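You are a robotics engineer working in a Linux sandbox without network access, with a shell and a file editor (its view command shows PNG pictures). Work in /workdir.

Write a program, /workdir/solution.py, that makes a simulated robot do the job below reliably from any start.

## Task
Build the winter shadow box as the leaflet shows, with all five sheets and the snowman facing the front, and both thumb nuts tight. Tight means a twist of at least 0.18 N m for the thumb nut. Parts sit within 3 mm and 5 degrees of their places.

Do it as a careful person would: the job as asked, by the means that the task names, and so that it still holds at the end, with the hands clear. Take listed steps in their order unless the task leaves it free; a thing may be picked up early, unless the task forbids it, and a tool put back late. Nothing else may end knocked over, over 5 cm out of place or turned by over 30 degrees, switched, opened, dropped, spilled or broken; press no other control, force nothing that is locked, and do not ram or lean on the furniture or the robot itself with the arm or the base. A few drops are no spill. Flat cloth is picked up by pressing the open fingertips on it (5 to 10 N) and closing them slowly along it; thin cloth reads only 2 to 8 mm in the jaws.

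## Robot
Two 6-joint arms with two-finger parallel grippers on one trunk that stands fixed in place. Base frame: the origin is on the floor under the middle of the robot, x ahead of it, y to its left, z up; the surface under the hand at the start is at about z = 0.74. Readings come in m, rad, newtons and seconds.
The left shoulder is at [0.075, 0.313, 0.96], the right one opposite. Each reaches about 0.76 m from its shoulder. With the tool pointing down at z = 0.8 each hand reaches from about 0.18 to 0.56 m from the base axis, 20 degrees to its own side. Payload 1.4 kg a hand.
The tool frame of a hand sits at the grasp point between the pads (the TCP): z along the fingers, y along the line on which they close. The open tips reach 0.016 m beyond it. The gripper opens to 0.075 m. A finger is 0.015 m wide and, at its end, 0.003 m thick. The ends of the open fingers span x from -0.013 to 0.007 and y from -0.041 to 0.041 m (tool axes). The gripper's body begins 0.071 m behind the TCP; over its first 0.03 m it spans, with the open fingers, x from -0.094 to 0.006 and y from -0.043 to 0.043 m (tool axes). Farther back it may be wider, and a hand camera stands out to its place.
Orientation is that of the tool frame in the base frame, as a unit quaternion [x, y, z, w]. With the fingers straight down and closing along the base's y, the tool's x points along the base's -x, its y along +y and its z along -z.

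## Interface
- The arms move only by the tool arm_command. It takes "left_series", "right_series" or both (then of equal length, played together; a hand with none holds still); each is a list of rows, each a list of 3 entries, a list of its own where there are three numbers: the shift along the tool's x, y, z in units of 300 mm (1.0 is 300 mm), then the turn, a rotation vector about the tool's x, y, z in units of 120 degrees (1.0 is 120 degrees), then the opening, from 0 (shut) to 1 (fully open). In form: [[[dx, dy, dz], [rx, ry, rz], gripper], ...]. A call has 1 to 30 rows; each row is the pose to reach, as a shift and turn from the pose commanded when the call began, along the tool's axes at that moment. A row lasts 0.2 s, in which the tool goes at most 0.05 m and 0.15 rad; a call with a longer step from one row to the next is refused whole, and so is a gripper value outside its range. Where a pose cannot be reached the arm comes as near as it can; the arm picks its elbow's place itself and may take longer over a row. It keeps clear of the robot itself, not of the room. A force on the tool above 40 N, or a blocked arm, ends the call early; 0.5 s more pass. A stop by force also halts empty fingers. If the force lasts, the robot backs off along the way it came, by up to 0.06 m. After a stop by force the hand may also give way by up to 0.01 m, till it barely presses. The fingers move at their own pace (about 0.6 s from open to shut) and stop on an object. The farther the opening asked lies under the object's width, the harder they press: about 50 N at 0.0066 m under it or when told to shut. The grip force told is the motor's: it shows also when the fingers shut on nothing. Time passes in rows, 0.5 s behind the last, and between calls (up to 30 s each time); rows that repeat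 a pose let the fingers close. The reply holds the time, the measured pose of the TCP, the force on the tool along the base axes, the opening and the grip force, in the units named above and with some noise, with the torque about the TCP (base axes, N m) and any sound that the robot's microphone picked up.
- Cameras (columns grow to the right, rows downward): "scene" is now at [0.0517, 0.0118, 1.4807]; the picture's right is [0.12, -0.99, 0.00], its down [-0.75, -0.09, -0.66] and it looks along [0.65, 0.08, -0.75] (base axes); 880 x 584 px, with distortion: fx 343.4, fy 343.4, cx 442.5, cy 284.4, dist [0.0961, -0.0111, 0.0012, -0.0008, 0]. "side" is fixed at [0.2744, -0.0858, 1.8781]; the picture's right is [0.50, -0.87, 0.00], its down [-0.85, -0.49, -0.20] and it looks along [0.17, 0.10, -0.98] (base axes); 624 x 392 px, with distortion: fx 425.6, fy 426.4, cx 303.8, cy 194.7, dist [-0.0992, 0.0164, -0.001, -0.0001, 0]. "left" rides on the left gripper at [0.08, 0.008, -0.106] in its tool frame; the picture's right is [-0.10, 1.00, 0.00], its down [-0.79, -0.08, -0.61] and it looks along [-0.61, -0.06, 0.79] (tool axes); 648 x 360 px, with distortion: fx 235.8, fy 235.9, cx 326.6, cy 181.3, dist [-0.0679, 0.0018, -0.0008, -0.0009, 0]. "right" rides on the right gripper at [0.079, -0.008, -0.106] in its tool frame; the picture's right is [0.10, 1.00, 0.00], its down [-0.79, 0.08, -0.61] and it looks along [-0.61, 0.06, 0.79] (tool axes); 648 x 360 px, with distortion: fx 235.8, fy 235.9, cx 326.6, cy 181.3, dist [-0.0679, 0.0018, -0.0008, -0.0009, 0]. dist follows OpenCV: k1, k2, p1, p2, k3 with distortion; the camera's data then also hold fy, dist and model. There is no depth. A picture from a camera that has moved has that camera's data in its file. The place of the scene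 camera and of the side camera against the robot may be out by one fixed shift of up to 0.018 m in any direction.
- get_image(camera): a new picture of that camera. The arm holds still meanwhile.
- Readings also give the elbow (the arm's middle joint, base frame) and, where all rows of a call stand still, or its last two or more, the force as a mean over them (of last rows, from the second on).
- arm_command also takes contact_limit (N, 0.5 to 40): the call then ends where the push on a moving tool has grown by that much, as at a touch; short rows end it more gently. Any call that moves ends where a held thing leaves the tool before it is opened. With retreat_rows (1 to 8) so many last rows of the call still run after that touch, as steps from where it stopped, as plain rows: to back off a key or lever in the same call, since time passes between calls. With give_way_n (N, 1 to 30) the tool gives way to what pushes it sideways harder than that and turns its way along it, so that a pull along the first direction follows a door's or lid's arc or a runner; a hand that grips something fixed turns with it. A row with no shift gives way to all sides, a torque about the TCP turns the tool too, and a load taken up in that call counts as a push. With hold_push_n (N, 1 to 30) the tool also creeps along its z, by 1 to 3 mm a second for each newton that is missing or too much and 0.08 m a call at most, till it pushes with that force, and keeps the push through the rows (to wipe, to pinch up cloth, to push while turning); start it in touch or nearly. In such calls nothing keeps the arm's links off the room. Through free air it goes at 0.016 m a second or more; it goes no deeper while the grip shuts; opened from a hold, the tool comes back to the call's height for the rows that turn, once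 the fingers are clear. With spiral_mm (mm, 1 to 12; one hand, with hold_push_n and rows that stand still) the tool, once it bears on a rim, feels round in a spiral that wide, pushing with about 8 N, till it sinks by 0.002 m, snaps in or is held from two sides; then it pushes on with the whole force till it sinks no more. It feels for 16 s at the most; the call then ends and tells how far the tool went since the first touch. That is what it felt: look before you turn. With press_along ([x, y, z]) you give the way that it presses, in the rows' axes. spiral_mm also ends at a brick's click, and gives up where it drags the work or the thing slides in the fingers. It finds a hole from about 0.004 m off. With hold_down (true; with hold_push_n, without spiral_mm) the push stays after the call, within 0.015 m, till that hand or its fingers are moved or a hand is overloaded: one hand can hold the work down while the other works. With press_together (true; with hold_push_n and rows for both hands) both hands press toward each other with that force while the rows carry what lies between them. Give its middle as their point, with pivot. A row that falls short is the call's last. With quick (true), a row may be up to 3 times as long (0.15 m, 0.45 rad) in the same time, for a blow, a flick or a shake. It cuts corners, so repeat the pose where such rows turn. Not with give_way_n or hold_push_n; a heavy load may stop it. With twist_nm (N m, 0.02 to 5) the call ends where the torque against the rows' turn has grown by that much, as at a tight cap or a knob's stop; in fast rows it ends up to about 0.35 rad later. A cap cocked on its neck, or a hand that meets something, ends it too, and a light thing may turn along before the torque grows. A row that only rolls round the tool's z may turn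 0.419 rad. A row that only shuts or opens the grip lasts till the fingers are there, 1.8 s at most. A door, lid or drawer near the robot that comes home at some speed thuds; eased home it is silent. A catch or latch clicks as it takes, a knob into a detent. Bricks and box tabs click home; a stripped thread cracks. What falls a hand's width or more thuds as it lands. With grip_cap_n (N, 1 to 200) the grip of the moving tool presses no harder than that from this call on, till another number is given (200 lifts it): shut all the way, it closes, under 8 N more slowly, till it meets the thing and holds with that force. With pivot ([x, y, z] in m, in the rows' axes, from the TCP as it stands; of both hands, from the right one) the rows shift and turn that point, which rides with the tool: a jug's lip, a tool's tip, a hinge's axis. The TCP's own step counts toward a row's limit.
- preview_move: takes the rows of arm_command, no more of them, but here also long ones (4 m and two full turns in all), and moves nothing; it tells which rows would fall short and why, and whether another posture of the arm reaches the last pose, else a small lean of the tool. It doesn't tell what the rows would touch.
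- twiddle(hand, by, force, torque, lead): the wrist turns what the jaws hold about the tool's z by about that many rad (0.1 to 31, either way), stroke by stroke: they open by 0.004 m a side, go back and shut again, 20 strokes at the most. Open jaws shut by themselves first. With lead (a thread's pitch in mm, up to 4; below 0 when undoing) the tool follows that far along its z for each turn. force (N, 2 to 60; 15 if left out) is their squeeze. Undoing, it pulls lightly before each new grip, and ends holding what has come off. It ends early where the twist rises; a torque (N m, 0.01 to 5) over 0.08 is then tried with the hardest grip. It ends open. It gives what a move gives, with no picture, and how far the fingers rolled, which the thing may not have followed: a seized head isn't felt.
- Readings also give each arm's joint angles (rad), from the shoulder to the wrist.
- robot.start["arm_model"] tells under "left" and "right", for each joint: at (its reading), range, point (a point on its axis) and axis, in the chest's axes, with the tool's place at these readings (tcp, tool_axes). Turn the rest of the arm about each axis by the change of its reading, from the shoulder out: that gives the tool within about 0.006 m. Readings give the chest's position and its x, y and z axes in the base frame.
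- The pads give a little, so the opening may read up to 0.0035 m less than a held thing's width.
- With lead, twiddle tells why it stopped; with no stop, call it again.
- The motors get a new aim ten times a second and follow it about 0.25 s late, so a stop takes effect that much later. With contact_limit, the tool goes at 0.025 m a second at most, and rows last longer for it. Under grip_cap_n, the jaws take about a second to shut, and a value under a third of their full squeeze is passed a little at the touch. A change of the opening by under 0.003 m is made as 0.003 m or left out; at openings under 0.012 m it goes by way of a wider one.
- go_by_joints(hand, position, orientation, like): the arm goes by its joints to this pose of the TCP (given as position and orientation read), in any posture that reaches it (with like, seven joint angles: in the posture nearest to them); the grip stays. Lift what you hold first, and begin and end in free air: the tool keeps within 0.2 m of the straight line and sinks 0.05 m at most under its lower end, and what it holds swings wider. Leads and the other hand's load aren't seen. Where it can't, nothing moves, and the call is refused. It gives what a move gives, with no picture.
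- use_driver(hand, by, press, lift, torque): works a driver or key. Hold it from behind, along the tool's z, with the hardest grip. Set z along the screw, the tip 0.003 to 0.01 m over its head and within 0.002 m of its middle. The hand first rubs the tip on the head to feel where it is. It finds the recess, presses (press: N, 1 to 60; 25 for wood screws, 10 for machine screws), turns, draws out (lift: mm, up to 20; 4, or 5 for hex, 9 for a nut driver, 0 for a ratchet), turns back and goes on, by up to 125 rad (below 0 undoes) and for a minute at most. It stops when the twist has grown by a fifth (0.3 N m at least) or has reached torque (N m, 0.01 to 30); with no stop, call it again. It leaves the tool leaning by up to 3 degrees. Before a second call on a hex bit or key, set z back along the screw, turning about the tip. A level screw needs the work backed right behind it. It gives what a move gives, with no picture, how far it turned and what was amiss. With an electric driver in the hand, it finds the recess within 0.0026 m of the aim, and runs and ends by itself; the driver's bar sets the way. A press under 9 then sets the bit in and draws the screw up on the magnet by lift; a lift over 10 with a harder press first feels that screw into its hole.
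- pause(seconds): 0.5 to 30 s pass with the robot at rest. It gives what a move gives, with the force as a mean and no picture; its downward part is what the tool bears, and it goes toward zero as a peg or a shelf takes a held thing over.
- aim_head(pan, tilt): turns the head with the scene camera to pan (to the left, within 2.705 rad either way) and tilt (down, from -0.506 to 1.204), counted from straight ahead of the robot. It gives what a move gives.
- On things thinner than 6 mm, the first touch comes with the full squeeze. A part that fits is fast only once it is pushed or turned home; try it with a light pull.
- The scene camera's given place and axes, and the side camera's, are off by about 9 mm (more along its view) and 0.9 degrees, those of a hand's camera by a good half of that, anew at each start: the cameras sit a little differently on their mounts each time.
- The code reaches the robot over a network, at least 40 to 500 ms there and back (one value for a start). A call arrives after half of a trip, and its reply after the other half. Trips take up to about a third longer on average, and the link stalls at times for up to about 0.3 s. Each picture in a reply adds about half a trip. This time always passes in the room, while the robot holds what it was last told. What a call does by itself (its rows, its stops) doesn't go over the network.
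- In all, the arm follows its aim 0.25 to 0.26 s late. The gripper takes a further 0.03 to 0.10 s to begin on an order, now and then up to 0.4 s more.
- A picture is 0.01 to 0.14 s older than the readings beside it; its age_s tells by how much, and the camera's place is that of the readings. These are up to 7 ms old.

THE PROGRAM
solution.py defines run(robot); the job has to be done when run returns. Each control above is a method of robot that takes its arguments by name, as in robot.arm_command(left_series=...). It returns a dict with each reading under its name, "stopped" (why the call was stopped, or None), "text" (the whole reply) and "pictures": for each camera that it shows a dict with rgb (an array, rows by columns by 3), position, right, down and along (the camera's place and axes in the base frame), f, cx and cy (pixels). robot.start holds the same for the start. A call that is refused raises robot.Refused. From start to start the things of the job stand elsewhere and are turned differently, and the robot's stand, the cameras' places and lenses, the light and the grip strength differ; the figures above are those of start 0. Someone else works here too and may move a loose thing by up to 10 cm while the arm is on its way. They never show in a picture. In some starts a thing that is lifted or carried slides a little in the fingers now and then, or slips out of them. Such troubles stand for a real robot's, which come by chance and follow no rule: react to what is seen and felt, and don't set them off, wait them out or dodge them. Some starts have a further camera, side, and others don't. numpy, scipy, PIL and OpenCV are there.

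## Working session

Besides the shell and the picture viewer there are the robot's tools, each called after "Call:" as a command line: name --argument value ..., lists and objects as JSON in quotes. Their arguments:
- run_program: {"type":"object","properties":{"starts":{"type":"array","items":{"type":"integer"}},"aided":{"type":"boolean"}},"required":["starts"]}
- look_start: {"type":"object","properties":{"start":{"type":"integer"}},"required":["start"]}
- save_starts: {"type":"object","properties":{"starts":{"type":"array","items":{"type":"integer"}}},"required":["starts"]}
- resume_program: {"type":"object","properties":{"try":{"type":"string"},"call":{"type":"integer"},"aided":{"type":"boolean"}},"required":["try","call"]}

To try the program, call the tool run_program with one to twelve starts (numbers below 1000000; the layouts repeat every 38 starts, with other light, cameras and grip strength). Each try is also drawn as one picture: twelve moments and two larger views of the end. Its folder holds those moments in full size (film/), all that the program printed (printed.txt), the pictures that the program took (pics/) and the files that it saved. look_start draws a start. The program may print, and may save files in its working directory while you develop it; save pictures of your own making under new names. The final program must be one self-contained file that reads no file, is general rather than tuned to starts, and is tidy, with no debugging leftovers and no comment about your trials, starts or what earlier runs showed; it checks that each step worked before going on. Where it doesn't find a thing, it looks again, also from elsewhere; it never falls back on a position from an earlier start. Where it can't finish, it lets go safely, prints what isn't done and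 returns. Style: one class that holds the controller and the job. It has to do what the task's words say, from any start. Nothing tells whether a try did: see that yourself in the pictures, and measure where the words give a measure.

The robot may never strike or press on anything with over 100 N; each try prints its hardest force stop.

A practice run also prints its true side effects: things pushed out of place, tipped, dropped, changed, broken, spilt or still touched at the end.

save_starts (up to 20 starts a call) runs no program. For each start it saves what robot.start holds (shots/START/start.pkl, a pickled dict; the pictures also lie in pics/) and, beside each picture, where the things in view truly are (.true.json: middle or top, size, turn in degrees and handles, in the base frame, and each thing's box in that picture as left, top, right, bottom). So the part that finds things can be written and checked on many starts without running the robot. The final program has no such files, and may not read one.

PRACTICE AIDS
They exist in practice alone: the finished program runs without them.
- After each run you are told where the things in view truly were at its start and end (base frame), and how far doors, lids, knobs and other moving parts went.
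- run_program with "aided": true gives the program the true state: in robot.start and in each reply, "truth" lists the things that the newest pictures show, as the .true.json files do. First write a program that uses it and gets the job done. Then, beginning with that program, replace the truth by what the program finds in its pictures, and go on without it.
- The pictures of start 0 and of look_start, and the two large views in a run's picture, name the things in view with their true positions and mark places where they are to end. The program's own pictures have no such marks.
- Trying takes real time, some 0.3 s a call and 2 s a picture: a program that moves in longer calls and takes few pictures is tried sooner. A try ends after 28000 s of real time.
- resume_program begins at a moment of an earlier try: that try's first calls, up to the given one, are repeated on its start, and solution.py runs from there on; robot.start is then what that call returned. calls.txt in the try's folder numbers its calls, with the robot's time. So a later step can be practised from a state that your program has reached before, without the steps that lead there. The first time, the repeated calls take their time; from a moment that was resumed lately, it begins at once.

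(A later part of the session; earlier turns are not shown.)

```bash
cd /workdir && cat src/j_job.py; echo ------; cat dev.py; echo ------; cat b1.py; echo ------; cat b2.py; echo -----; cat lib.py ed.py t38.py t33.py
```

```text
    # ------------------------------------------------------------ the job

    def prepare(self):
        """Finds the box and all parts, and calibrates both arms against the box."""
        for hand in SIDE:
            self.park(hand)
        for pan in (0.0, -0.3, 0.3):
            self.note(self.robot.aim_head(pan=pan, tilt=1.0))
            view = self.snap("scene")
            if self.find_box(view) and self.sight_box(view) and self.find_sheets(view):
                break
        else:
            raise Trouble("the box and its sheets are nowhere to be seen")
        self.back = self.box[0, 3] + BOARD_HIGH[0]
        for name in ("roof", *FIGURES, *NUTS):
            self.find_in(view, name)
        for hand, s in SIDE.items():
            self.grip(hand, JAW)
            calibrated = self.calibrate_eye(hand)
            seen = 0
            for yaw, elevation, reach in ((20, 50, 0.33), (60, 60, 0.3), (-10, 35, 0.3), (35, 70, 0.28), (80, 45, 0.3),
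                                          (10, 55, 0.27), (45, 40, 0.27)):
                view = self.look_at(hand, apply(self.box, (-0.01, 0, 0.05)), -s * yaw * DEG, elevation * DEG, reach)
                seen += self.sight_box(view, search=seen < 2)
                calibrated = calibrated or self.calibrate_eye(hand)
                if seen == 5:
                    break
            if seen < 3 or not calibrated:
                raise Trouble(f"the {hand} hand's camera cannot be calibrated")
            self.park(hand)
        self.back = self.box[0, 3] + BOARD_HIGH[0] + 0.01
        self.home_of_box = self.box
        missing = [name for name in PARTS if name not in self.things]
        if missing:
            self.find(*missing)

    def haul(self, starts, shift):
        """Slides the board along x with both hands, which begin at the given poses."""
        steps = math.ceil(abs(shift) / 0.012)
        force = {hand: np.array([math.copysign(4.0, shift), 0, -2.0]) for hand in SIDE}
        for k in itertools.chain(range(1, steps + 1), [steps] * 12):
            goals = {hand: shifted(starts[hand], dx=shift * k / steps) for hand in SIDE}
            paths = {hand: [self.solve(hand, T) for T in (shifted(goals[hand], dx=-shift / steps / 2), goals[hand])]
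                     for hand in SIDE}
            self.drive(paths, {hand: [force[hand]] * 2 for hand in SIDE})
            misses = {hand: apply(goals[hand], PINCH) - apply(self.tool(hand), PINCH) for hand in SIDE}
            for hand, miss in misses.items():
                force[hand] = np.clip(force[hand] + miss * [200, 100, 0], -16, 16)
            if k == steps and all(miss[0] * np.sign(shift) < 0.003 for miss in misses.values()):
                break

    def draw_board_near(self):
        """Pulls the board, by the frame's walls, to where the hands reach all of the box from above."""
        shift = WORK_X - self.box[0, 3]
        for hand in SIDE:
            self.park(hand)
        for hand, T in self.wall_grips().items():
            self.grip(hand, 0.042)
            self.travel(hand, shifted(T, dx=-0.035, dz=0.015))
            self.sight_box(self.snap(hand))
            self.straight(hand, T)
        print("DBG walls", [self.grip(hand, 0.0, 40) for hand in SIDE])
        before = {hand: self.tool(hand) for hand in SIDE}
        self.haul(before, shift)
        self.drive({hand: [self.joints(hand)] * 2 for hand in SIDE})
        self.state[48:50] += np.mean([apply(self.tool(hand), PINCH) - apply(before[hand], PINCH) for hand in SIDE], 0)[:2]
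        self.loosen_box(0.005, 0.02)
        for hand in SIDE:
            self.grip(hand, 0.042)
        for hand in SIDE:
            self.straight(hand, shifted(self.tool(hand), dx=-0.01, dz=0.11))
            self.park(hand)
        for hand, s in SIDE.items():
            for yaw in (20, 60):
                self.sight_box(self.look_at(hand, apply(self.box, (0, 0, 0.06)), -s * yaw * DEG, 60 * DEG, 0.27), True)
            self.park(hand)
        self.find("roof", *FIGURES, *NUTS)

    def wall_grips(self):
        return {hand: self.box @ pose((WALL_FRONT + 0.014, s * WALL_MIDDLE, 0.05), aim(0, 42 * DEG)) @ pose(-PINCH)
                for hand, s in SIDE.items()}

    def hinders_pull(self, name):
        """Whether a loose thing would be swept along, might topple off the board, or is in the hands' way."""
        T, part = self.where(name), PARTS[name]
        solids, x, y = moved_solids(T, part.solids), *apply(inv(self.box), T[:3, 3])[:2]
        if lies(T) or x < BOARD_LOW[0] + 0.011 or y < BOARD_LOW[1] + 0.011:
            movers = moved_solids(self.box, BOARD_SOLIDS[:1]) + moved_solids(self.where("roof"), ROOF.solids)
            points = solid_points(solids)
            if any(distance(points + [way, 0, 0], 0.0, movers) < 0.015
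                   for way in np.linspace(0, self.box[0, 3] - WORK_X, 12)):
                return True
        return any(self.clearance(hand, self.solve(hand, shifted(grip, dx=dx, dz=dz)), 0.042, solids) < 0.008
                   for hand, grip in self.wall_grips().items() for dx, dz in ((0, 0), (-0.035, 0.015)))

    def clear_the_way(self):
        for _ in range(8):
            name = next((name for name in FIGURES + NUTS if self.hinders_pull(name)), None)
            if name is None:
                return
            self.examine(name)
            self.set_aside(name, self.fetch(name, lambda: self.plan_aside(name)))
        raise Trouble("the way for the board cannot be cleared")

    def fit_figure(self, name):
        seat = pose(np.r_[RINGS[name], FLOOR_TOP], rz(math.pi))
        self.examine(name)
        plan = self.bring(name, [seat], 0.03)
        self.insert(name, plan, 0.011, 2.0, 0.0035)
        self.let_go(plan.hand, plan.release)
        self.inspect(name, 0.0, 45 * DEG)
        print("DBG end", name, untwist(inv(self.box @ seat) @ self.where(name))*1000)

    def fit_sheet(self, name):
        seat = pose((SLOTS[name], 0, FLOOR_TOP))
        plan = self.bring(name, [seat], 0.118)
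        self.straight(plan.hand, self.within_reach(plan.hand, shifted(self.tool(plan.hand), dz=0.1)))
        self.insert(name, plan, 0.107, 1.5, 0.006)
        self.lower(name, plan, 0.0, 3.0, 0.008)
        self.let_go(plan.hand, 0.012)
        self.put(name, self.box @ seat)

    def fit_roof(self):
        seats = [pose((STUDS[0, 0], 0, WALL_TOP), rz(turn)) for turn in (0, math.pi)]
        plan = self.bring("roof", seats, 0.04)
        self.insert("roof", plan, 0.023, 3.0, 0.004)
        self.let_go(plan.hand, plan.release)
        self.inspect("roof")
------


import pickle, base64, traceback, time, zlib
np.set_printoptions(precision=1, suppress=True, linewidth=200, legacy='1.25')
TRUE = {"snowman": "snowman", "fir": "fir figure", "roof": "roof", "first nut": "nut", "second nut": "nut"}
def dbg_angles(T): return 'yaw %.0f pitch %.0f' % (wrap(heading(T, 1) - math.pi / 2) / DEG, math.atan2(-T[2, 0], -T[2, 2]) / DEG)
class Counted:
    def __init__(s, robot, n=0): s.r, s.n, s.start, s.Refused, s.truth = robot, n, robot.start, robot.Refused, robot.start.get('truth', [])
    def __getattr__(s, k):
        def call(**kw):
            s.n += 1
            r = getattr(s.r, k)(**kw)
            if k == 'get_image': s.truth = r.get('truth', [])
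            return r
        return call
class Dev(ShadowBoxBuilder):
    views = []; log = []
    def snap(self, camera):
        v = super().snap(camera); print(f'[{self.robot.n} p{len(Dev.views)}]', end=' ')
        Dev.views.append((camera, cv2.imencode('.png', v.rgb)[1], {k: x for k, x in vars(v).items() if k not in ('rgb', 'soft', 'covered')}, self.robot.truth, pickle.dumps(self.pack())))
        return v
    def send(self, series, **o):
        r = super().send(series, **o)
        for h in series: Dev.log.append((h, inverse(h, self.arms[h].sent), self.arms[h].q, self.reading[h + '_ft_force'], self.reading[h + '_ft_torque']))
        return r
    def pack(self): return {k: v for k, v in vars(self).items() if k != 'robot'}
    def mark(self, tag):
        print(f'\n=== {tag} call {self.robot.n} clock {self.reading["clock"]} cpu {time.process_time():.0f}')
        pickle.dump(self.pack(), open(f'state_{self.robot.n}.pkl', 'wb'))
    def dbg_error(self, name, T=None):
        """truth minus estimate (mm), both taken against the box; then yaw and tilt"""
        T = self.where(name) if T is None else T
        ts = [t for t in self.robot.truth if TRUE.get(name, name + ' sheet') in t['name']]
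        if not ts: return ''
        for f in self.robot.truth:
            if 'box frame' in f['name']: self.gauge = pose((*f['centre'][:2], .74), rz((f['yaw'] + 90) * DEG))
        if not hasattr(self, 'gauge') or np.shape(self.gauge) != (4, 4): return ''
        T = inv(self.box) @ T; c = apply(T, (0, 0, ts[0]['size'][2] / 2)); G = inv(self.gauge)
        t = min(ts, key=lambda t: np.linalg.norm(c - apply(G, t['centre'])))
        return f"TRUE {(apply(G, t['centre']) - c) * 1000} yaw {wrap((t['yaw'] - 90) * DEG + heading(G)) / DEG:.0f} vs {heading(T) / DEG:.1f} tilt {t['tilt']} vs {math.acos(min(1, T[2, 2])) / DEG:.0f}"
def run(robot):
    b = Dev.__new__(Dev)
    if STATE: vars(b).update(pickle.loads(zlib.decompress(base64.b64decode(STATE)))); b.robot = Counted(robot, CALL)
    else: b.__init__(Counted(robot))
    try: body(b)
    except Exception: print(traceback.format_exc())
    finally: b.mark('end'); pickle.dump((Dev.views, Dev.log), open('rec.pkl', 'wb'))
------
def body(b):
    b.prepare(); b.mark('prepared')
    b.clear_the_way(); b.mark('cleared')
    b.draw_board_near(); b.mark('pulled')
    for name in FIGURES:
        b.fit_figure(name); b.mark(name)
    for name in SLOTS:
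        b.fit_sheet(name); b.mark(name)
    b.fit_roof()
------
def say(b,r=None,tag=''):
    r=r or b.reading
    print(tag,[l for l in r['text'].split('\n') if l.split(':')[0] not in r], r['stopped'], r['clock'], r['right_opening'], r['right_ft_force'], r['right_ft_torque'], 'q5',r['right_joint angles'][-1])
    print('     nut vs seat', untwist(inv(b.box@SEATS[NUTS[1]][0])@b.where(NUTS[1]))*1000)
def nuts(b):
    b.snap('right'); print([(t['centre'],t['yaw'],t['tilt']) for t in b.robot.truth if t['centre'][2]>.8 and ('nut' in t['name'] or 'frame' in t['name'])])
def roll(b,hand,a,force):
    T=b.tool(hand)@pose(PINCH); way=[T@pose(R=rz(x))@pose(-PINCH) for x in np.linspace(0,a,2+int(abs(a)/.1))]; way+=way[-1:]
    b.drive({hand:[b.solve(hand,X) for X in way]},{hand:[np.array([0,0,-force])]*len(way)})
def body(b):
    hand='right'; b.grip(hand,0,45); say(b)
    r=b.robot.arm_command(right_series=[[[0,0,0],[0,0,0],0]]*3,hold_push_n=5,spiral_mm=5); b.note(r); say(b,r,'spiral'); nuts(b)
    b.regain(hand); say(b,tag='regain')
    for a in (-1.5,-1.5): roll(b,hand,a,4); say(b,tag='back'); nuts(b)
    b.mark('back')
    for a in (1,1,1): roll(b,hand,a,4); say(b,tag='on'); nuts(b)
    b.mark('on')
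    b.straight(hand,b.tool(hand),force=[0,0,6]); say(b,tag='pull'); nuts(b)
-----
import glob
for _f in sorted(glob.glob('/workdir/src/[a-d]_*.py')): exec(compile(open(_f).read(),_f,'exec'))
import pickle,time
from common import grid,save,start,truth
np.set_printoptions(precision=2,suppress=True,linewidth=200)
def tcp_of(rd,h): return pose(rd[h+'_position'],Rotation.from_quat(rd[h+'_orientation']).as_matrix())
def draw(v,pts,s=3,col=(255,0,0),im=None):
    if im is None: im=cv2.resize(v.rgb,None,fx=s,fy=s,interpolation=cv2.INTER_CUBIC)
    for u in project(v,pts): cv2.circle(im,tuple(((u+.5)*s-.5).round().astype(int).tolist()),1,col,-1)
    return im
def load_class(extra=''):
    src=''.join(open(f).read() for f in sorted(glob.glob('/workdir/src/[e-x]_*.py')))+extra
    open('/tmp/cls.py','w').write(src); exec(compile(src,'/tmp/cls.py','exec'),globals()); return ShadowBoxBuilder
def replay(run,fy,extra='',verbose=False):
    st,rec,log=pickle.load(open(f'runs/{run}/rec.pkl','rb')); cur=[None]
    b=load_class(extra)(SimpleNamespace(start=st,get_image=lambda camera:cur[0])); b.state[48:50]=.513,fy
    return b,cur,rec
def from_state(run,call):
    cls=load_class(open('/workdir/dev.py').read().split('def run(')[0]); b=Dev.__new__(Dev); np.set_printoptions(precision=3)
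    vars(b).update(pickle.load(open(f'runs/{run}/state_{call}.pkl','rb'))); b.robot=SimpleNamespace(truth=[],n=0); return b
def from_pic(run,k,_c={}):
    if run not in _c: _c[run]=pickle.load(open(f'runs/{run}/rec.pkl','rb'))[0]
    cam,png,d,tr,st=_c[run][k]
    cls=load_class(open('/workdir/dev.py').read().split('def run(')[0]); b=Dev.__new__(Dev); vars(b).update(pickle.loads(st)); b.robot=SimpleNamespace(truth=tr,n=0)
    v=SimpleNamespace(**d); v.rgb=cv2.imdecode(png,1); v.soft=cv2.GaussianBlur(np.sqrt(v.rgb.astype(np.float32)+12),(0,0),.6); v.covered=np.zeros(v.rgb.shape[:2],np.uint8); b.mark_robot(v)
    return b,v
def sub(f,a,b):
    f='/workdir/src/'+f if '/' not in f else f
    s=open(f).read(); assert s.count(a)==1,(f,s.count(a),a); open(f,'w').write(s.replace(a,b))
from lib import *
import sys
ims=[]
for k in eval(sys.argv[2]):
    b,v=from_pic(sys.argv[1],k); S=6; im=cv2.resize(v.rgb,None,fx=S,fy=S,interpolation=cv2.INTER_CUBIC)
    n=NUTS[int(sys.argv[3]) if len(sys.argv)>3 else 1]; T=b.where(n); st=b.box@pose((*STUDS[NUTS.index(n)],0))
    draw(v,apply(T,NUT.outline(apply(inv(T),v.pose[:3,3]))[:,:3]),S,(255,0,0),im); draw(v,apply(st,STUD.outline(apply(inv(st),v.pose[:3,3]))[:,:3]),S,(0,0,255),im)
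    u=((project(v,apply(st,[[0,0,.145]]))[0])*S).astype(int); im=cv2.copyMakeBorder(im,350,350,300,300,0); ims.append(im[u[1]:u[1]+700,u[0]:u[0]+600])
save('a',grid(ims,3))
from lib import *
import sys
views,log=pickle.load(open(f'runs/{sys.argv[1]}/rec.pkl','rb'))
np.set_printoptions(precision=1,suppress=True)
last={}
for i,(h,sent,q,f,t) in enumerate(log):
    if i in eval(sys.argv[2]): print(i,h,(forward(h,q)[:3,3]*1000),'moved',((q-last.get(h,q))*1000).round(),'lag',((sent-q)*1000).round(),q.round(2).tolist(),f)
    last[h]=q
```

```bash
cd /workdir && ls runs/020_start0 runs/021_start0 && cat runs/020_start0/printed.txt | cut -c1-260 | head -40; python3 - <<'E'
from lib import *
b=from_state('020_start0',325)
from lib import *
print(b.things.keys(), b.done); print(b.box); print(b.where(NUTS[1])); print(b.things[NUTS[1]].pose*[1,1,1,1000]); print(b.joints('right'), b.arms['right'].lag*1000)
views,log=pickle.load(open('runs/020_start0/rec.pkl','rb'))
for t in views[-1][3]: print(t)
E
```

```text
runs/020_start0:
calls.txt
film
film.png
pics
printed.txt
rec.pkl
solution.py
state_325.pkl
state_328.pkl
state_337.pkl

runs/021_start0:
calls.txt
film
film.png
pics
printed.txt
rec.pkl
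solution.py
state_336.pkl
state_342.pkl
state_344.pkl
[308 p0] DBG sight right 0.0 0.91 154 [ 0.1  1.1 -0.8 -2.5 -2.2  0.6]
DBG refit second nut 0.92 61 [ 0.9  0.8 -0.6] TRUE [-1.4 -0.3  0.1] yaw 128 vs 7.7 tilt 0 vs 0
DBG plan second nut 1.31 right 0.044 [ 20.  -78.3 131. ] yaw -75 pitch 0 yaw -63 pitch 0
[312 p1] DBG refit second nut 0.92 60 [ 0.4 -0.6 -0.1] TRUE [-1.4  0.5 -0.4] yaw 128 vs 7.7 tilt 0 vs 0
[314 p2] DBG refit second nut 0.88 60 [ 0.8 -1.  -0.7] TRUE [-2.1  1.5  0.2] yaw 128 vs 7.7 tilt 0 vs 0
DBG at grasp [-1.9  0.2  0.3 -0.  -2.7 -2.1]
DBG gripped 0.0249 [-2.3 -0.3  0.8  0.1 -1.8 -2.5]
[319 p3] DBG held second nut 0.97 36 [-1.1  0.2  1.  -1.1 -2.7  0.4] TRUE [-1.3  0.3  0.4] yaw 140 vs 20.1 tilt 0 vs 0
DBG sight right 0.0 0.75 143 [-1.2  0.8 -0.1 10.6  2.3  3.5]
DBG hover [-2.7 -0.5 11.8 -2.8 13.3  6.5]

=== hover call 325 clock 588.1 cpu 6
DBG lowered [-1.2 -0.   7.8  0.2  3.4  1.5]
[327 p4] [([0.402, -0.038, 0.887], -130.0, 0), ([0.299, -0.144, 0.755], -92.0, 0), ([0.386, 0.04, 0.815], -90.0, 0)]
[328 p5] 
=== lowered call 328 clock 589.7 cpu 6
[] the grip shut on nothing 617.2 0.0182 [0.3, 0.3, 1.2] [-0.03, 0.05, 0.01] [0.527, 0.621, 0.0, 1.358, 1.218, 1.534, 1.922]
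  tool vs stud [   3.1   -4.2  -13.3   25.2   16.3 1365.7]
[330 p6] [([0.398, -0.039, 0.883], -80.0, 88), ([0.299, -0.144, 0.755], -92.0, 0), ([0.387, 0.04, 0.815], -90.0, 0)]
[331 p7] [] the jaws are shut, and hold nothing 619.6 0.0182 [0.4, 1.0, 1.3] [-0.03, 0.03, 0.0] [0.527, 0.621, 0.0, 1.36, 1.218, 1.534, 1.922]
  tool vs stud [   3.2   -4.3  -13.3   25.1   16.3 1365.7]
[333 p8] [([0.398, -0.039, 0.883], -80.0, 88), ([0.299, -0.144, 0.755], -92.0, 0), ([0.387, 0.04, 0.815], -90.0, 0)]
[334 p9] [] the jaws are shut, and hold nothing 621.9 0.0182 [0.9, 0.0, 1.1] [-0.01, 0.02, 0.02] [0.527, 0.621, 0.0, 1.36, 1.218, 1.534, 1.922]
  tool vs stud [   3.2   -4.3  -13.3   25.1   16.3 1365.7]
[336 p10] [([0.398, -0.039, 0.883], -80.0, 88), ([0.299, -0.144, 0.755], -92.0, 0), ([0.387, 0.04, 0.815], -90.0, 0)]
[337 p11] 
=== end call 337 clock 621.9 cpu 7
dict_keys(['night sky', 'village', 'fir wood', 'snowdrift', 'front arch', 'roof', 'snowman', 'fir', 'first nut', 'second nut']) ['roof']
[[ 1.    -0.005  0.     0.384]
 [ 0.005  1.     0.     0.045]
 [ 0.     0.     1.     0.74 ]
 [ 0.     0.     0.     1.   ]]
[[ 0.936 -0.353  0.011  0.402]
 [ 0.352  0.936  0.007 -0.034]
 [-0.013 -0.003  1.     0.883]
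 [ 0.     0.     0.     1.   ]]
[[  -0.125    0.992    0.001    0.25 ]
 [   0.992    0.125   -0.001    0.187]
 [  -0.001    0.001   -1.      18.224]
 [   0.       0.       0.    1000.   ]]
[0.529 0.681 1.266 1.227 1.561 1.627] [[ 7.243 13.301 17.35   7.184 10.312 10.981]
 [10.922 28.994 13.406 15.18  11.647 14.556]]
{'name': 'fir wood sheet', 'centre': [0.408, 0.04, 0.811], 'size': [0.14, 0.004, 0.1], 'yaw': -90.0, 'tilt': 0, 'foot_top_z': [0.761, 0.861]}
{'name': 'snowdrift sheet', 'centre': [0.387, 0.04, 0.811], 'size': [0.14, 0.004, 0.1], 'yaw': -90.0, 'tilt': 0, 'foot_top_z': [0.761, 0.861]}
{'name': 'front arch sheet', 'centre': [0.367, 0.04, 0.811], 'size': [0.14, 0.004, 0.1], 'yaw': -90.0, 'tilt': 0, 'foot_top_z': [0.761, 0.861]}
{'name': 'shadow box roof', 'centre': [0.407, 0.04, 0.877], 'size': [0.184, 0.112, 0.03], 'yaw': -90.0, 'tilt': 0, 'foot_top_z': [0.862, 0.892]}
{'name': 'wooden snowman figure', 'centre': [0.333, 0.08, 0.79], 'size': [0.026, 0.026, 0.059], 'yaw': -90.0, 'tilt': 0, 'foot_top_z': [0.761, 0.82]}
{'name': 'wooden fir figure', 'centre': [0.333, -0.004, 0.791], 'size': [0.029, 0.029, 0.06], 'yaw': 89.0, 'tilt': 0, 'foot_top_z': [0.761, 0.821]}
{'name': 'thumb nut', 'centre': [0.398, -0.039, 0.883], 'size': [0.026, 0.026, 0.013], 'yaw': -80.0, 'tilt': 88, 'foot_top_z': [0.865, 0.901]}
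{'name': 'thumb nut', 'centre': [0.299, -0.144, 0.755], 'size': [0.026, 0.026, 0.013], 'yaw': -92.0, 'tilt': 0, 'foot_top_z': [0.749, 0.762]}
{'name': 'shadow box frame', 'centre': [0.387, 0.04, 0.815], 'size': [0.18, 0.148, 0.132], 'yaw': -90.0, 'tilt': 0, 'foot_top_z': [0.749, 0.88]}
{'name': 'shadow box board', 'centre': [0.401, 0.04, 0.751], 'size': [0.72, 0.26, 0.023], 'yaw': -90.0, 'tilt': 0, 'foot_top_z': [0.74, 0.763]}
```

```bash
cd /workdir && cat > b2.py <<'E'
def nuts(b,cam='right'):
    v=b.snap(cam); print([(t['centre'],t['yaw'],t['tilt']) for t in b.robot.truth if t['centre'][2]>.8 and ('nut' in t['name'] or 'frame' in t['name'])]); return v
def slide(b,hand,goal,point):
    """joint change per metre of height that keeps point on the upright while every joint moves"""
    q=b.solve(hand,goal); T,points,axes=skeleton(hand,q)
    S=np.cross(axes,apply(T,point)-points).T
    best=None
    for s0,s1,s5 in itertools.product((1,-1),(1,-1,2,-2),(1,-1)):
        d=np.array([s0*.7,s1*1.0,0,0,0,s5*1.5])
        d[2:5]=np.linalg.solve(S[:,2:5],np.array([0,0,1.])-S@d)
        score=min(np.abs(d[2:5]).min(),1.2)-.2*np.linalg.norm(axes.T@d)
        if best is None or score>best[0]: best=score,d
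    return q,best[1]
def come(b,hand,goal,point,h0,h1,n=5,force=None):
    q,d=slide(b,hand,goal,point)
    here=b.joints(hand)
    path=[here+(q+d*h0-here)*s for s in eased(3)]+[q+d*h0]+[q+d*h for h in np.linspace(h0,h1,n+1)[1:]]
    b.play_out({hand:b.commands(hand,path)+[]})
    b.arms[hand].play=-np.sign(d)
    return (apply(b.tool(hand),point)-apply(goal,point)-[0,0,h1])
def body(b):
    hand='right'; name=NUTS[1]
    stud=apply(b.box,(*STUDS[1],STUD_TOP))
    v=b.look_at('left',stud,-75*DEG,20*DEG,.17,(name,)); b.sight_box(v); nuts(b,'left')
    point=b.things[name].pose[:3,3]
    R=aim(heading(b.tool(hand),1)-math.pi/2); goal=pose(stud-R@point,R)
    print(slide(b,hand,goal,point)[1]*10)
    for k in range(3): print('same',come(b,hand,goal,point,.016,.003)*1000, (inverse(hand,b.arms[hand].sent)-b.arms[hand].q)*1000)
    G=goal.copy(); off=np.zeros(3)
    for k in range(5):
        m=come(b,hand,pose(off)@goal,point,.016,.003)+off; print('ilc',m*1000); off-=m
    nuts(b,'left'); nuts(b); b.mark('ilc')
    for k in range(3):
        m=come(b,hand,pose(off)@goal,point,.016,.003,n=3)+off; print('fast',m*1000)
    for k in range(3):
        m=come(b,hand,pose(off)@goal,point,.016,.003,n=9)+off; print('slow',m*1000)
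E
python3 mk.py b2.py 020_start0 325
```

```text
(no output)
```

Call:
resume_program --try "020_start0" --call 325 --aided true

```text
start 0: the program ran to its end; ended at 628 s after 19 calls; force stops 0; side effects: scene nut is still touched; picture: runs/022_start0/film.png
truly, at the start (base frame, m): night sky sheet middle [0.532, 0.273, 0.799], turned -90.0 degrees; village sheet middle [0.667, 0.273, 0.799], turned -90.0 degrees; fir wood sheet middle [0.487, 0.273, 0.799], turned -90.0 degrees; snowdrift sheet middle [0.622, 0.273, 0.799], turned -90.0 degrees; front arch sheet middle [0.577, 0.273, 0.799], turned -90.0 degrees; shadow box roof middle [0.635, -0.19, 0.764], turned -90.0 degrees; wooden snowman figure middle [0.534, -0.317, 0.778], turned -35.0 degrees; wooden fir figure middle [0.481, -0.225, 0.779], turned 16.0 degrees; thumb nut middle [0.517, -0.089, 0.755], turned -142.0 degrees; thumb nut middle [0.473, -0.147, 0.755], turned -92.0 degrees
truly, at the end (base frame, m): snowdrift sheet middle [0.386, 0.04, 0.811], turned -90.0 degrees; front arch sheet middle [0.366, 0.04, 0.811], turned -90.0 degrees; shadow box roof middle [0.405, 0.039, 0.877], turned -90.0 degrees; wooden snowman figure middle [0.332, 0.079, 0.79], turned -90.0 degrees; wooden fir figure middle [0.332, -0.004, 0.791], turned 88.0 degrees; thumb nut middle [0.405, -0.036, 0.895], turned -130.0 degrees; thumb nut middle [0.299, -0.144, 0.755], turned -92.0 degrees; shadow box frame middle [0.386, 0.04, 0.815], turned -90.0 degrees; shadow box board middle [0.401, 0.04, 0.751], turned -90.0 degrees
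[327 p0] DBG sight left 0.0 0.7 374 [-0.2 -1.4  0.7 -1.6  1.7  1.1]
DBG sight left 0.03 0.73 409 [-0.1 -1.   0.7  0.4 -0.1  0.8]
[328 p1] [([0.401, -0.04, 0.889], -130.0, 1), ([0.386, 0.04, 0.815], -90.0, 0)]
[  7.  -10.  -26.5  34.9  16.3  15. ]
same [ 1.5 -2.6  1.6] [ -5.3  16.7  18.4 -17.4 -14.8 -11.3]
same [ 0.8 -1.7  1.1] [ -7.7  16.8  16.3 -15.6 -14.7 -13. ]
same [ 1.  -2.4  0.5] [ -8.   13.7  19.9 -19.3 -18.9 -12.6]
ilc [ 1.3 -1.2  0.2]
ilc [-0.1 -0.5  0.2]
ilc [ 0.2 -1.2  0.1]
ilc [-0.2  0.6  0.8]
ilc [-1.2 -0.7 -3.5]
[337 p2] [([0.403, -0.038, 0.889], -130.0, 1), ([0.386, 0.04, 0.815], -90.0, 0)]
[338 p3] [([0.403, -0.038, 0.889], -130.0, 1), ([0.386, 0.04, 0.815], -90.0, 0)]

=== ilc call 338 clock 612.4 cpu 1
fast [0.3 0.5 3.3]
fast [0.6 0.4 2.2]
fast [2.5 1.1 2.7]
slow [2.2 1.3 2.8]
slow [1.1 0.9 2.2]
slow [1.5 1.7 3.2]

=== end call 344 clock 628.2 cpu 1
```

```bash
cd /workdir && python3 t33.py 022_start0 "range(0,20)" | cut -c1-200; python3 t38.py 022_start0 "[1,2,3]"
```

```text
0 left [351.6 121.7 977.2] moved [0. 0. 0. 0. 0. 0.] lag [  6. -12.  16. -17. -18. -17.] [0.33, -0.11, 2.07, 0.63, 0.93, -0.79] [2.7, 0.1, 1.2]
1 right [407.5 -46.4 903.2] moved [0. 0. 0. 0. 0. 0.] lag [ -5.  17.  18. -17. -15. -11.] [0.52, 0.65, 1.27, 1.25, 1.55, 1.65] [-0.7, -0.3, 0.6]
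2 right [406.8 -45.5 902.7] moved [ 2. -0.  2. -2. -0.  2.] lag [ -8.  17.  16. -16. -15. -13.] [0.52, 0.65, 1.27, 1.25, 1.55, 1.65] [0.6, 0.7, 1.0]
3 right [407.  -46.1 902.1] moved [ 0.  3. -4.  4.  4. -0.] lag [ -8.  14.  20. -19. -19. -13.] [0.52, 0.66, 1.26, 1.26, 1.55, 1.65] [0.4, 0.5, 0.2]
4 right [407.4 -45.  901.8] moved [ 0.  5. -6.  2. -4.  2.] lag [ -8.   9.  26. -21. -15. -14.] [0.52, 0.66, 1.26, 1.26, 1.55, 1.65] [-1.1, 0.8, 0.8]
5 right [405.9 -44.2 901.9] moved [ 3. -5.  7. -4.  1.  1.] lag [ -8.  11.  23. -20. -15. -12.] [0.52, 0.66, 1.27, 1.25, 1.55, 1.65] [-0.8, -0.8, 0.9]
6 right [406.3 -45.  901.8] moved [-2. -1.  2. -1. -0. -1.] lag [ -5.  14.  19. -18. -15. -10.] [0.52, 0.66, 1.27, 1.25, 1.55, 1.65] [0.2, 0.1, 0.1]
7 right [405.8 -43.2 902.5] moved [ 5.  1. -6.  4.  2.  6.] lag [ -7.  14.  22. -21. -18. -14.] [0.53, 0.66, 1.26, 1.26, 1.55, 1.66] [-0.8, 0.1, 1.0]
8 right [404.9 -44.4 898.2] moved [ -2.   2.  15. -11.  -1.  -3.] lag [ -7.  13.  10. -13. -17. -13.] [0.53, 0.66, 1.28, 1.24, 1.55, 1.65] [0.2, 0.4, 1.5]
9 right [406.4 -43.3 905. ] moved [  0.  -1. -25.  21.  -1.   5.] lag [ -7.  18.  14. -18. -15. -17.] [0.53, 0.66, 1.25, 1.27, 1.55, 1.66] [-0.1, 0.4, 1.2]
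10 right [406.7 -43.4 903.9] moved [-1.  4. -3.  1. -0. -2.] lag [ -6.  14.  17. -19. -15. -16.] [0.53, 0.66, 1.25, 1.27, 1.55, 1.66] [-0.1, 0.3, 0.3]
11 right [408.6 -42.8 904.4] moved [ -1.   6. -12.   3.   0.  -3.] lag [ -5.   8.  29. -22. -15. -13.] [0.52, 0.67, 1.24, 1.27, 1.55, 1.65] [-0.2, 1.6, 1.5]
12 right [408.3 -42.6 904.4] moved [ 1. -3.  4. -3.  0. -0.] lag [ -6.  11.  25. -19. -15. -12.] [0.53, 0.67, 1.24, 1.27, 1.55, 1.65] [-1.1, 0.4, 1.4]
13 right [407.2 -42.9 903.9] moved [ 1. -2.  5. -1.  1. -1.] lag [ -7.  13.  19. -17. -16. -12.] [0.53, 0.66, 1.25, 1.27, 1.55, 1.65] [-0.2, 0.8, 1.4]
14 right [407.6 -42.1 904.9] moved [ 2. -1. -2. -0.  2.  3.] lag [ -9.  14.  21. -17. -18. -15.] [0.53, 0.66, 1.24, 1.27, 1.55, 1.66] [-0.6, 0.5, 0.8]
```

View /workdir/v/a.png

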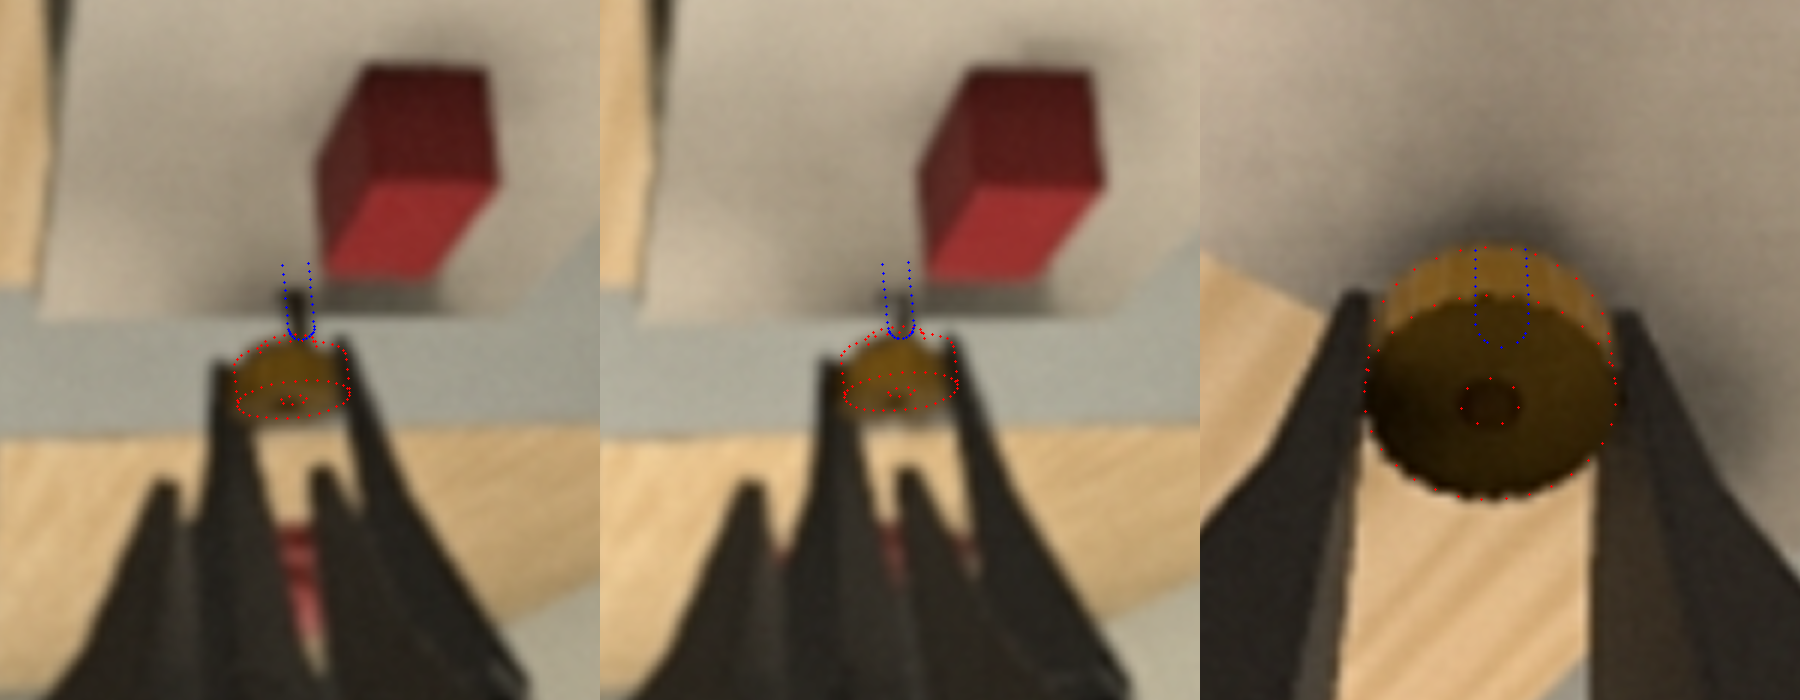

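```bash
cd /workdir && python3 - <<'E'
s=open('b2.py').read().split('def body')[0]
s+='''def body(b):
    hand='right'; name=NUTS[1]
    stud=apply(b.box,(*STUDS[1],STUD_TOP))+[.0018,-.001,0]
    point=b.things[name].pose[:3,3]
    R=aim(heading(b.tool(hand),1)-math.pi/2); goal=pose(stud-R@point,R)
    for off in [(-1,1.5),(-1,1.5),(0.5,1.5),(-1,0),(-2.5,1.5),(-1,3),(1,3),(-3,-.5),(-1,1.5)]:
        off=np.r_[off,0]*MM
        m=come(b,hand,pose(off)@goal,point,.016,.002)+off; print('hover',m*1000+[0,0,2],end=' ')
        q,d=slide(b,hand,pose(off)@goal,point)
        b.play_out({hand:b.commands(hand,[q+d*h for h in np.linspace(.002,-.010,6)])})
        print('down',(apply(b.tool(hand),point)-stud)*1000,b.reading['right_ft_force'],end=' '); nuts(b,'left')
    b.mark('down')
'''
open('b2.py','w').write(s)
E
python3 mk.py b2.py 022_start0 338
```

```text
(no output)
```

Call:
resume_program --try "022_start0" --call 338 --aided true

```text
start 0: the program ran to its end; ended at 651 s after 27 calls; force stops 0; side effects: scene nut is still touched; picture: runs/023_start0/film.png
truly, at the start (base frame, m): night sky sheet middle [0.532, 0.273, 0.799], turned -90.0 degrees; village sheet middle [0.667, 0.273, 0.799], turned -90.0 degrees; fir wood sheet middle [0.487, 0.273, 0.799], turned -90.0 degrees; snowdrift sheet middle [0.622, 0.273, 0.799], turned -90.0 degrees; front arch sheet middle [0.577, 0.273, 0.799], turned -90.0 degrees; shadow box roof middle [0.635, -0.19, 0.764], turned -90.0 degrees; wooden snowman figure middle [0.534, -0.317, 0.778], turned -35.0 degrees; wooden fir figure middle [0.481, -0.225, 0.779], turned 16.0 degrees; thumb nut middle [0.517, -0.089, 0.755], turned -142.0 degrees; thumb nut middle [0.473, -0.147, 0.755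], turned -92.0 degrees
truly, at the end (base frame, m): fir wood sheet middle [0.405, 0.039, 0.815], turned -92.0 degrees; snowdrift sheet middle [0.385, 0.04, 0.815], turned -92.0 degrees; front arch sheet middle [0.365, 0.04, 0.816], turned -92.0 degrees; shadow box roof middle [0.405, 0.042, 0.882], turned -92.0 degrees; wooden snowman figure middle [0.332, 0.08, 0.793], turned -92.0 degrees; wooden fir figure middle [0.329, -0.005, 0.798], turned 86.0 degrees; thumb nut middle [0.406, -0.039, 0.895], turned -138.0 degrees; thumb nut middle [0.299, -0.144, 0.755], turned -92.0 degrees; shadow box frame middle [0.385, 0.039, 0.819], turned -92.0 degrees; shadow box board middle [0.401, 0.04, 0.751], turned -90.0 degrees
hover [-0.6 -1.3  1.9] down [-0.   0.3 -6.2] [0.1, 1.5, 2.4] [341 p0] [([0.405, -0.039, 0.883], -135.0, 0), ([0.386, 0.04, 0.815], -90.0, 0)]
hover [ 0.2 -0.   2.4] down [ 0.3  0.6 -5.9] [-0.7, 0.0, 3.2] [344 p1] [([0.406, -0.038, 0.883], -136.0, 0), ([0.386, 0.04, 0.815], -90.0, 0)]
hover [ 2.  -0.4  2.4] down [ 0.7  0.8 -5.8] [0.8, 0.8, 4.5] [347 p2] [([0.406, -0.038, 0.883], -136.0, 0), ([0.386, 0.041, 0.815], -90.0, 0)]
hover [-0.3 -2.2  1.3] down [ 0.1  0.3 -5.8] [-2.7, -0.8, 1.9] [350 p3] [([0.406, -0.038, 0.883], -137.0, 0), ([0.386, 0.04, 0.815], -90.0, 0)]
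hover [-1.  -0.1  2.6] down [ 0.1  1.1 -5.6] [0.6, 1.5, 4.3] [353 p4] [([0.406, -0.038, 0.883], -137.0, 0), ([0.386, 0.041, 0.815], -90.0, 0)]
hover [-2.2  1.9  3.1] down [-2.5  2.3  1.9] [2.3, 0.0, 9.0] [356 p5] [([0.403, -0.037, 0.891], -138.0, 3), ([0.385, 0.039, 0.819], -92.0, 3)]
hover [1.9 1.1 6.5] down [0.8 2.5 4.3] [2.3, -0.2, 10.6] [359 p6] [([0.407, -0.038, 0.895], -138.0, 1), ([0.385, 0.039, 0.819], -92.0, 3)]
hover [-2.  -2.   5.9] down [-2.8 -0.9  3.8] [2.1, 0.9, 9.4] [362 p7] [([0.404, -0.041, 0.895], -138.0, 2), ([0.385, 0.039, 0.819], -92.0, 3)]
hover [0.4 0.  4.7] down [-0.2  0.9  4.1] [1.6, -1.2, 9.4] [365 p8] [([0.406, -0.039, 0.895], -138.0, 2), ([0.385, 0.039, 0.819], -92.0, 3)]

=== down call 365 clock 651.1 cpu 1

=== end call 365 clock 651.1 cpu 1
```

```bash
cd /workdir && ls runs/023_start0/film runs/023_start0/pics | head -40; cat runs/023_start0/calls.txt | tail -28 | cut -c1-150
```

```text
runs/023_start0/film:
00_587s.png
01_587s.png
02_587s.png
03_619s.png
04_619s.png
05_619s.png
06_619s.png
07_619s.png
08_619s.png
09_651s.png
10_651s.png
11_651s.png

runs/023_start0/pics:
386_right.json
386_right.png
389_left.json
389_left.png
393_left.json
393_left.png
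396_left.json
396_left.png
399_left.json
399_left.png
402_left.json
402_left.png
405_left.json
405_left.png
408_left.json
408_left.png
411_left.json
411_left.png
414_left.json
414_left.png
338 612.6 s get_image
339 615.0 s arm_command
340 616.8 s arm_command
341 616.9 s get_image
342 619.3 s arm_command
343 621.1 s arm_command
344 621.2 s get_image
345 623.6 s arm_command
346 625.4 s arm_command
347 625.5 s get_image
348 627.9 s arm_command
349 629.7 s arm_command
350 629.8 s get_image
351 632.2 s arm_command
352 634.0 s arm_command
353 634.0 s get_image
354 636.5 s arm_command
355 638.3 s arm_command
356 638.3 s get_image
357 640.8 s arm_command
358 642.5 s arm_command
359 642.6 s get_image
360 645.0 s arm_command
361 646.8 s arm_command
362 646.9 s get_image
363 649.3 s arm_command
364 651.1 s arm_command
365 651.2 s get_image
```

View /workdir/runs/023_start0/film.png

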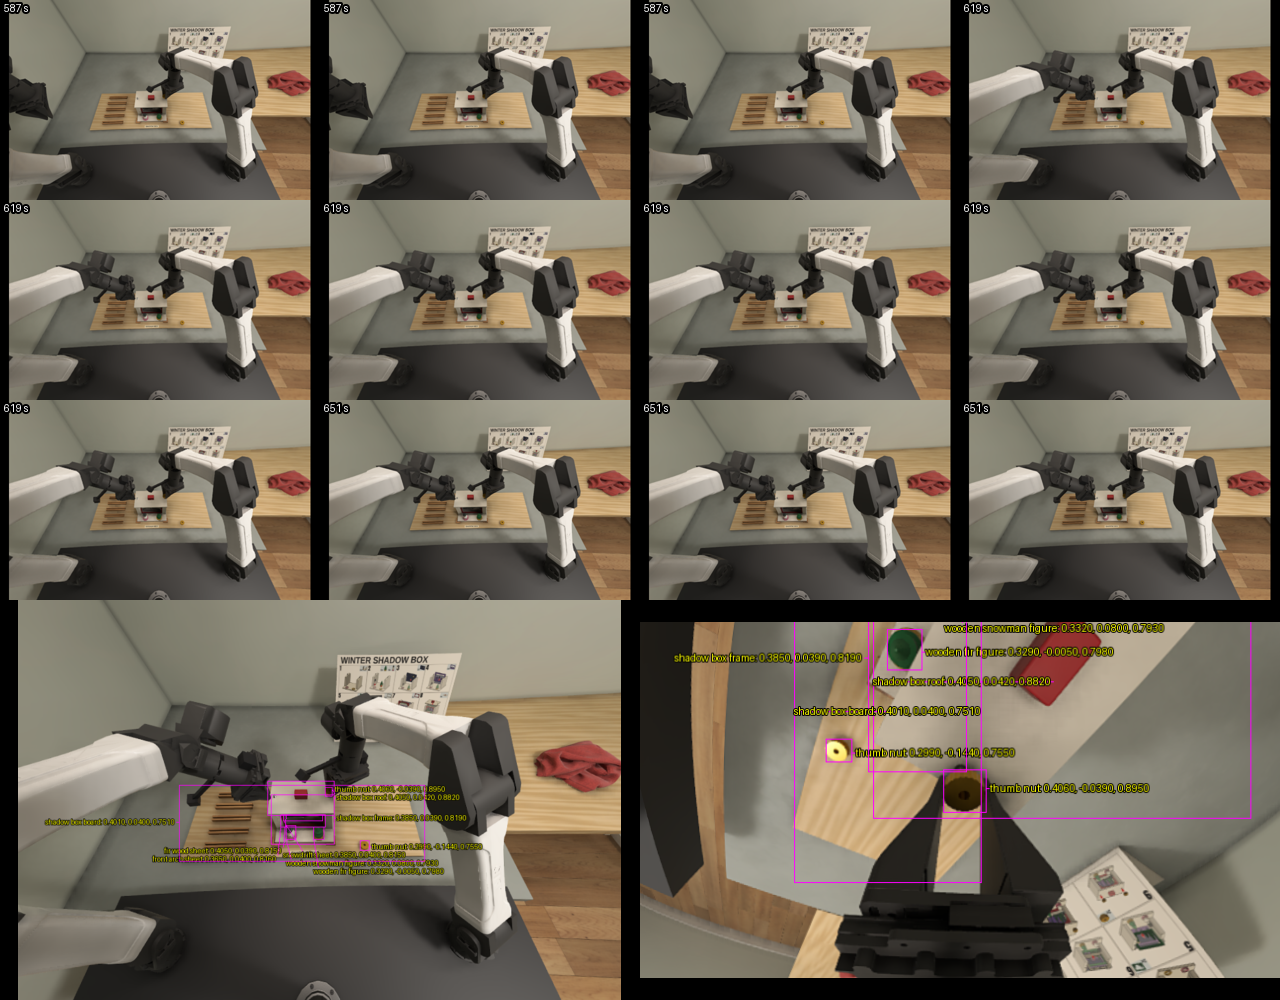

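```bash
cd /workdir && cat > st.py <<'E'
import sys,pickle,re
run=sys.argv[1]; views=pickle.load(open(f'runs/{run}/rec.pkl','rb'))[0]
for c,k in re.findall(r'\[(\d+) p(\d+)\]',open(f'runs/{run}/printed.txt').read()):
    if c==sys.argv[2]: open(f'runs/{run}/state_{c}.pkl','wb').write(views[int(k)][4]); print('saved',c,k)
E
python3 st.py 023_start0 341; python3 - <<'E'
s=open('b2.py').read().split('def body')[0]
s+='''def say(b,r,tag=''):
    print(tag,[l for l in r['text'].split('\\n') if l.split(':')[0] not in r], r['stopped'], r['clock'], r['right_opening'], r['right_ft_force'], r['right_ft_torque'], r['right_joint angles'], [k for k in r if k[:4] not in ('left','righ')])
    print('   pinch vs stud',(apply(b.tool('right'),PINCH)-apply(b.box,(*STUDS[1],ROOF_TOP)))*1000, b.tool('right')[:2,2]/DEG)
def body(b):
    hand='right'; name=NUTS[1]
    say(b,b.reading)
    for by in (3,6,12,20):
        r=b.robot.twiddle(hand=hand,by=by,lead=1.0,force=15,torque=.3); b.note(r); say(b,r); nuts(b,'left')
'''
open('b2.py','w').write(s)
E
python3 mk.py b2.py 023_start0 341
```

```text
saved 341 0
```

Call:
resume_program --try "023_start0" --call 341 --aided true

```text
start 0: the program ran to its end; ended at 727 s after 8 calls; force stops 0; side effects: scene nut is still touched; picture: runs/024_start0/film.png
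truly, at the start (base frame, m): night sky sheet middle [0.532, 0.273, 0.799], turned -90.0 degrees; village sheet middle [0.667, 0.273, 0.799], turned -90.0 degrees; fir wood sheet middle [0.487, 0.273, 0.799], turned -90.0 degrees; snowdrift sheet middle [0.622, 0.273, 0.799], turned -90.0 degrees; front arch sheet middle [0.577, 0.273, 0.799], turned -90.0 degrees; shadow box roof middle [0.635, -0.19, 0.764], turned -90.0 degrees; wooden snowman figure middle [0.534, -0.317, 0.778], turned -35.0 degrees; wooden fir figure middle [0.481, -0.225, 0.779], turned 16.0 degrees; thumb nut middle [0.517, -0.089, 0.755], turned -142.0 degrees; thumb nut middle [0.473, -0.147, 0.755], turned -92.0 degrees
truly, at the end (base frame, m): fir wood sheet middle [0.408, 0.04, 0.811], turned -90.0 degrees; snowdrift sheet middle [0.387, 0.04, 0.811], turned -90.0 degrees; front arch sheet middle [0.368, 0.04, 0.811], turned -90.0 degrees; shadow box roof middle [0.409, 0.039, 0.877], turned -90.0 degrees; wooden snowman figure middle [0.334, 0.08, 0.79], turned -90.0 degrees; wooden fir figure middle [0.334, -0.004, 0.791], turned 88.0 degrees; thumb nut middle [0.407, -0.039, 0.883], turned -133.0 degrees; thumb nut middle [0.299, -0.144, 0.755], turned -92.0 degrees; shadow box frame middle [0.388, 0.04, 0.815], turned -90.0 degrees; shadow box board middle [0.401, 0.04, 0.751], turned -90.0 degrees
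 [] None 616.8 0.0244 [0.1, 1.5, 2.4] [-0.07, -0.07, -0.06] [0.513, 0.67, 0.0, 1.285, 1.222, 1.525, 1.635] ['stopped', 'text', 'clock', 'chest position', 'chest axes', 'head pan, tilt', 'truth', 'pictures']
   pinch vs stud [ 2.3 -2.  13.5] [-0.5  0.7]
 [] the arm has no room for the strokes 642.2 0.0246 [4.4, 2.9, 1.6] [-0.01, 0.09, 0.01] [0.513, 0.637, 0.0, 1.36, 1.208, 1.489, 2.046] ['stopped', 'text', 'clock', 'chest position', 'chest axes', 'head pan, tilt', 'fingers rolled', 'strokes', 'truth', 'pictures']
   pinch vs stud [ 2.3 -0.3  8.3] [-3.1  1.5]
[343 p0] [([0.407, -0.039, 0.883], -134.0, 0), ([0.387, 0.04, 0.815], -90.0, 0)]
 [] the arm has no room for the strokes 669.7 0.0244 [3.3, 1.9, 0.4] [-0.02, -0.08, 0.01] [0.529, 0.667, 0.0, 1.318, 1.22, 1.47, 1.984] ['stopped', 'text', 'clock', 'chest position', 'chest axes', 'head pan, tilt', 'fingers rolled', 'strokes', 'truth', 'pictures']
   pinch vs stud [ 1.6 10.2  9.6] [-3.4  2.6]
[345 p1] [([0.407, -0.039, 0.883], -132.0, 0), ([0.387, 0.04, 0.815], -90.0, 0)]
 [] the arm has no room for the strokes 698.2 0.0244 [3.0, 2.9, -0.6] [-0.07, 0.02, 0.04] [0.527, 0.644, 0.0, 1.356, 1.182, 1.457, 2.044] ['stopped', 'text', 'clock', 'chest position', 'chest axes', 'head pan, tilt', 'fingers rolled', 'strokes', 'truth', 'pictures']
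   pinch vs stud [ 2.3 12.1  8.7] [-3.   3.8]
[347 p2] [([0.407, -0.039, 0.883], -132.0, 0), ([0.388, 0.04, 0.815], -90.0, 0)]
 [] the arm has no room for the strokes 727.1 0.0241 [3.7, 2.2, 0.6] [0.02, -0.04, -0.02] [0.531, 0.644, 0.0, 1.361, 1.168, 1.443, 2.044] ['stopped', 'text', 'clock', 'chest position', 'chest axes', 'head pan, tilt', 'fingers rolled', 'strokes', 'truth', 'pictures']
   pinch vs stud [ 1.9 15.9  8.4] [-2.9  4.7]
[349 p3] [([0.407, -0.039, 0.883], -133.0, 0), ([0.388, 0.04, 0.815], -90.0, 0)]

=== end call 349 clock 727.1 cpu 0
```

```bash
cd /workdir && python3 - <<'E'
s=open('b2.py').read().split('def body')[0]
s+='''def at(b,yaw,z):
    return pose(apply(b.box,(*STUDS[1],z))+[.0018,-.001,0],aim(yaw))@pose(-PINCH)
def sweep(b,hand,y0,y1,z0,z1,force=None):
    n=2+int(abs(y1-y0)/.12); s=eased(n+2)
    way=[at(b,y0+(y1-y0)*t,z0+(z1-z0)*t) for t in s]; way+=way[-1:]
    b.drive({hand:[b.solve(hand,X) for X in way]},force and {hand:[np.array([0,0,-force])]*len(way)})
    say(b,b.reading)
def body(b):
    hand='right'; name=NUTS[1]
    y=heading(b.tool(hand),1)-math.pi/2; z=ROOF_TOP+.0135
    b.put(name,b.where(name)); b.grip(hand,.04); nuts(b,'left')
    print([round(b.solve(hand,at(b,a*DEG,z))[5],2) for a in range(-90,150,30)],[round(b.reserve(hand,at(b,a*DEG,z)),2) for a in range(-90,150,30)])
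    sweep(b,hand,y,120*DEG,z,z); nuts(b,'left'); b.mark('ccw')
    for k in range(2):
        print(b.grip(hand,0,15)); sweep(b,hand,120*DEG,-60*DEG,z,z-.0005,2); nuts(b,'left')
        b.grip(hand,.04); nuts(b,'left'); z-=.0005
        sweep(b,hand,-60*DEG,120*DEG,z,z)
    b.mark('own')
    for by in (6,12):
        r=b.robot.twiddle(hand=hand,by=by,lead=1.0,force=15,torque=.3); b.note(r); say(b,r); print(r['fingers rolled'],r['strokes']); nuts(b,'left')
'''
open('b2.py','w').write(s)
E
python3 mk.py b2.py 023_start0 341
```

```text
(no output)
```

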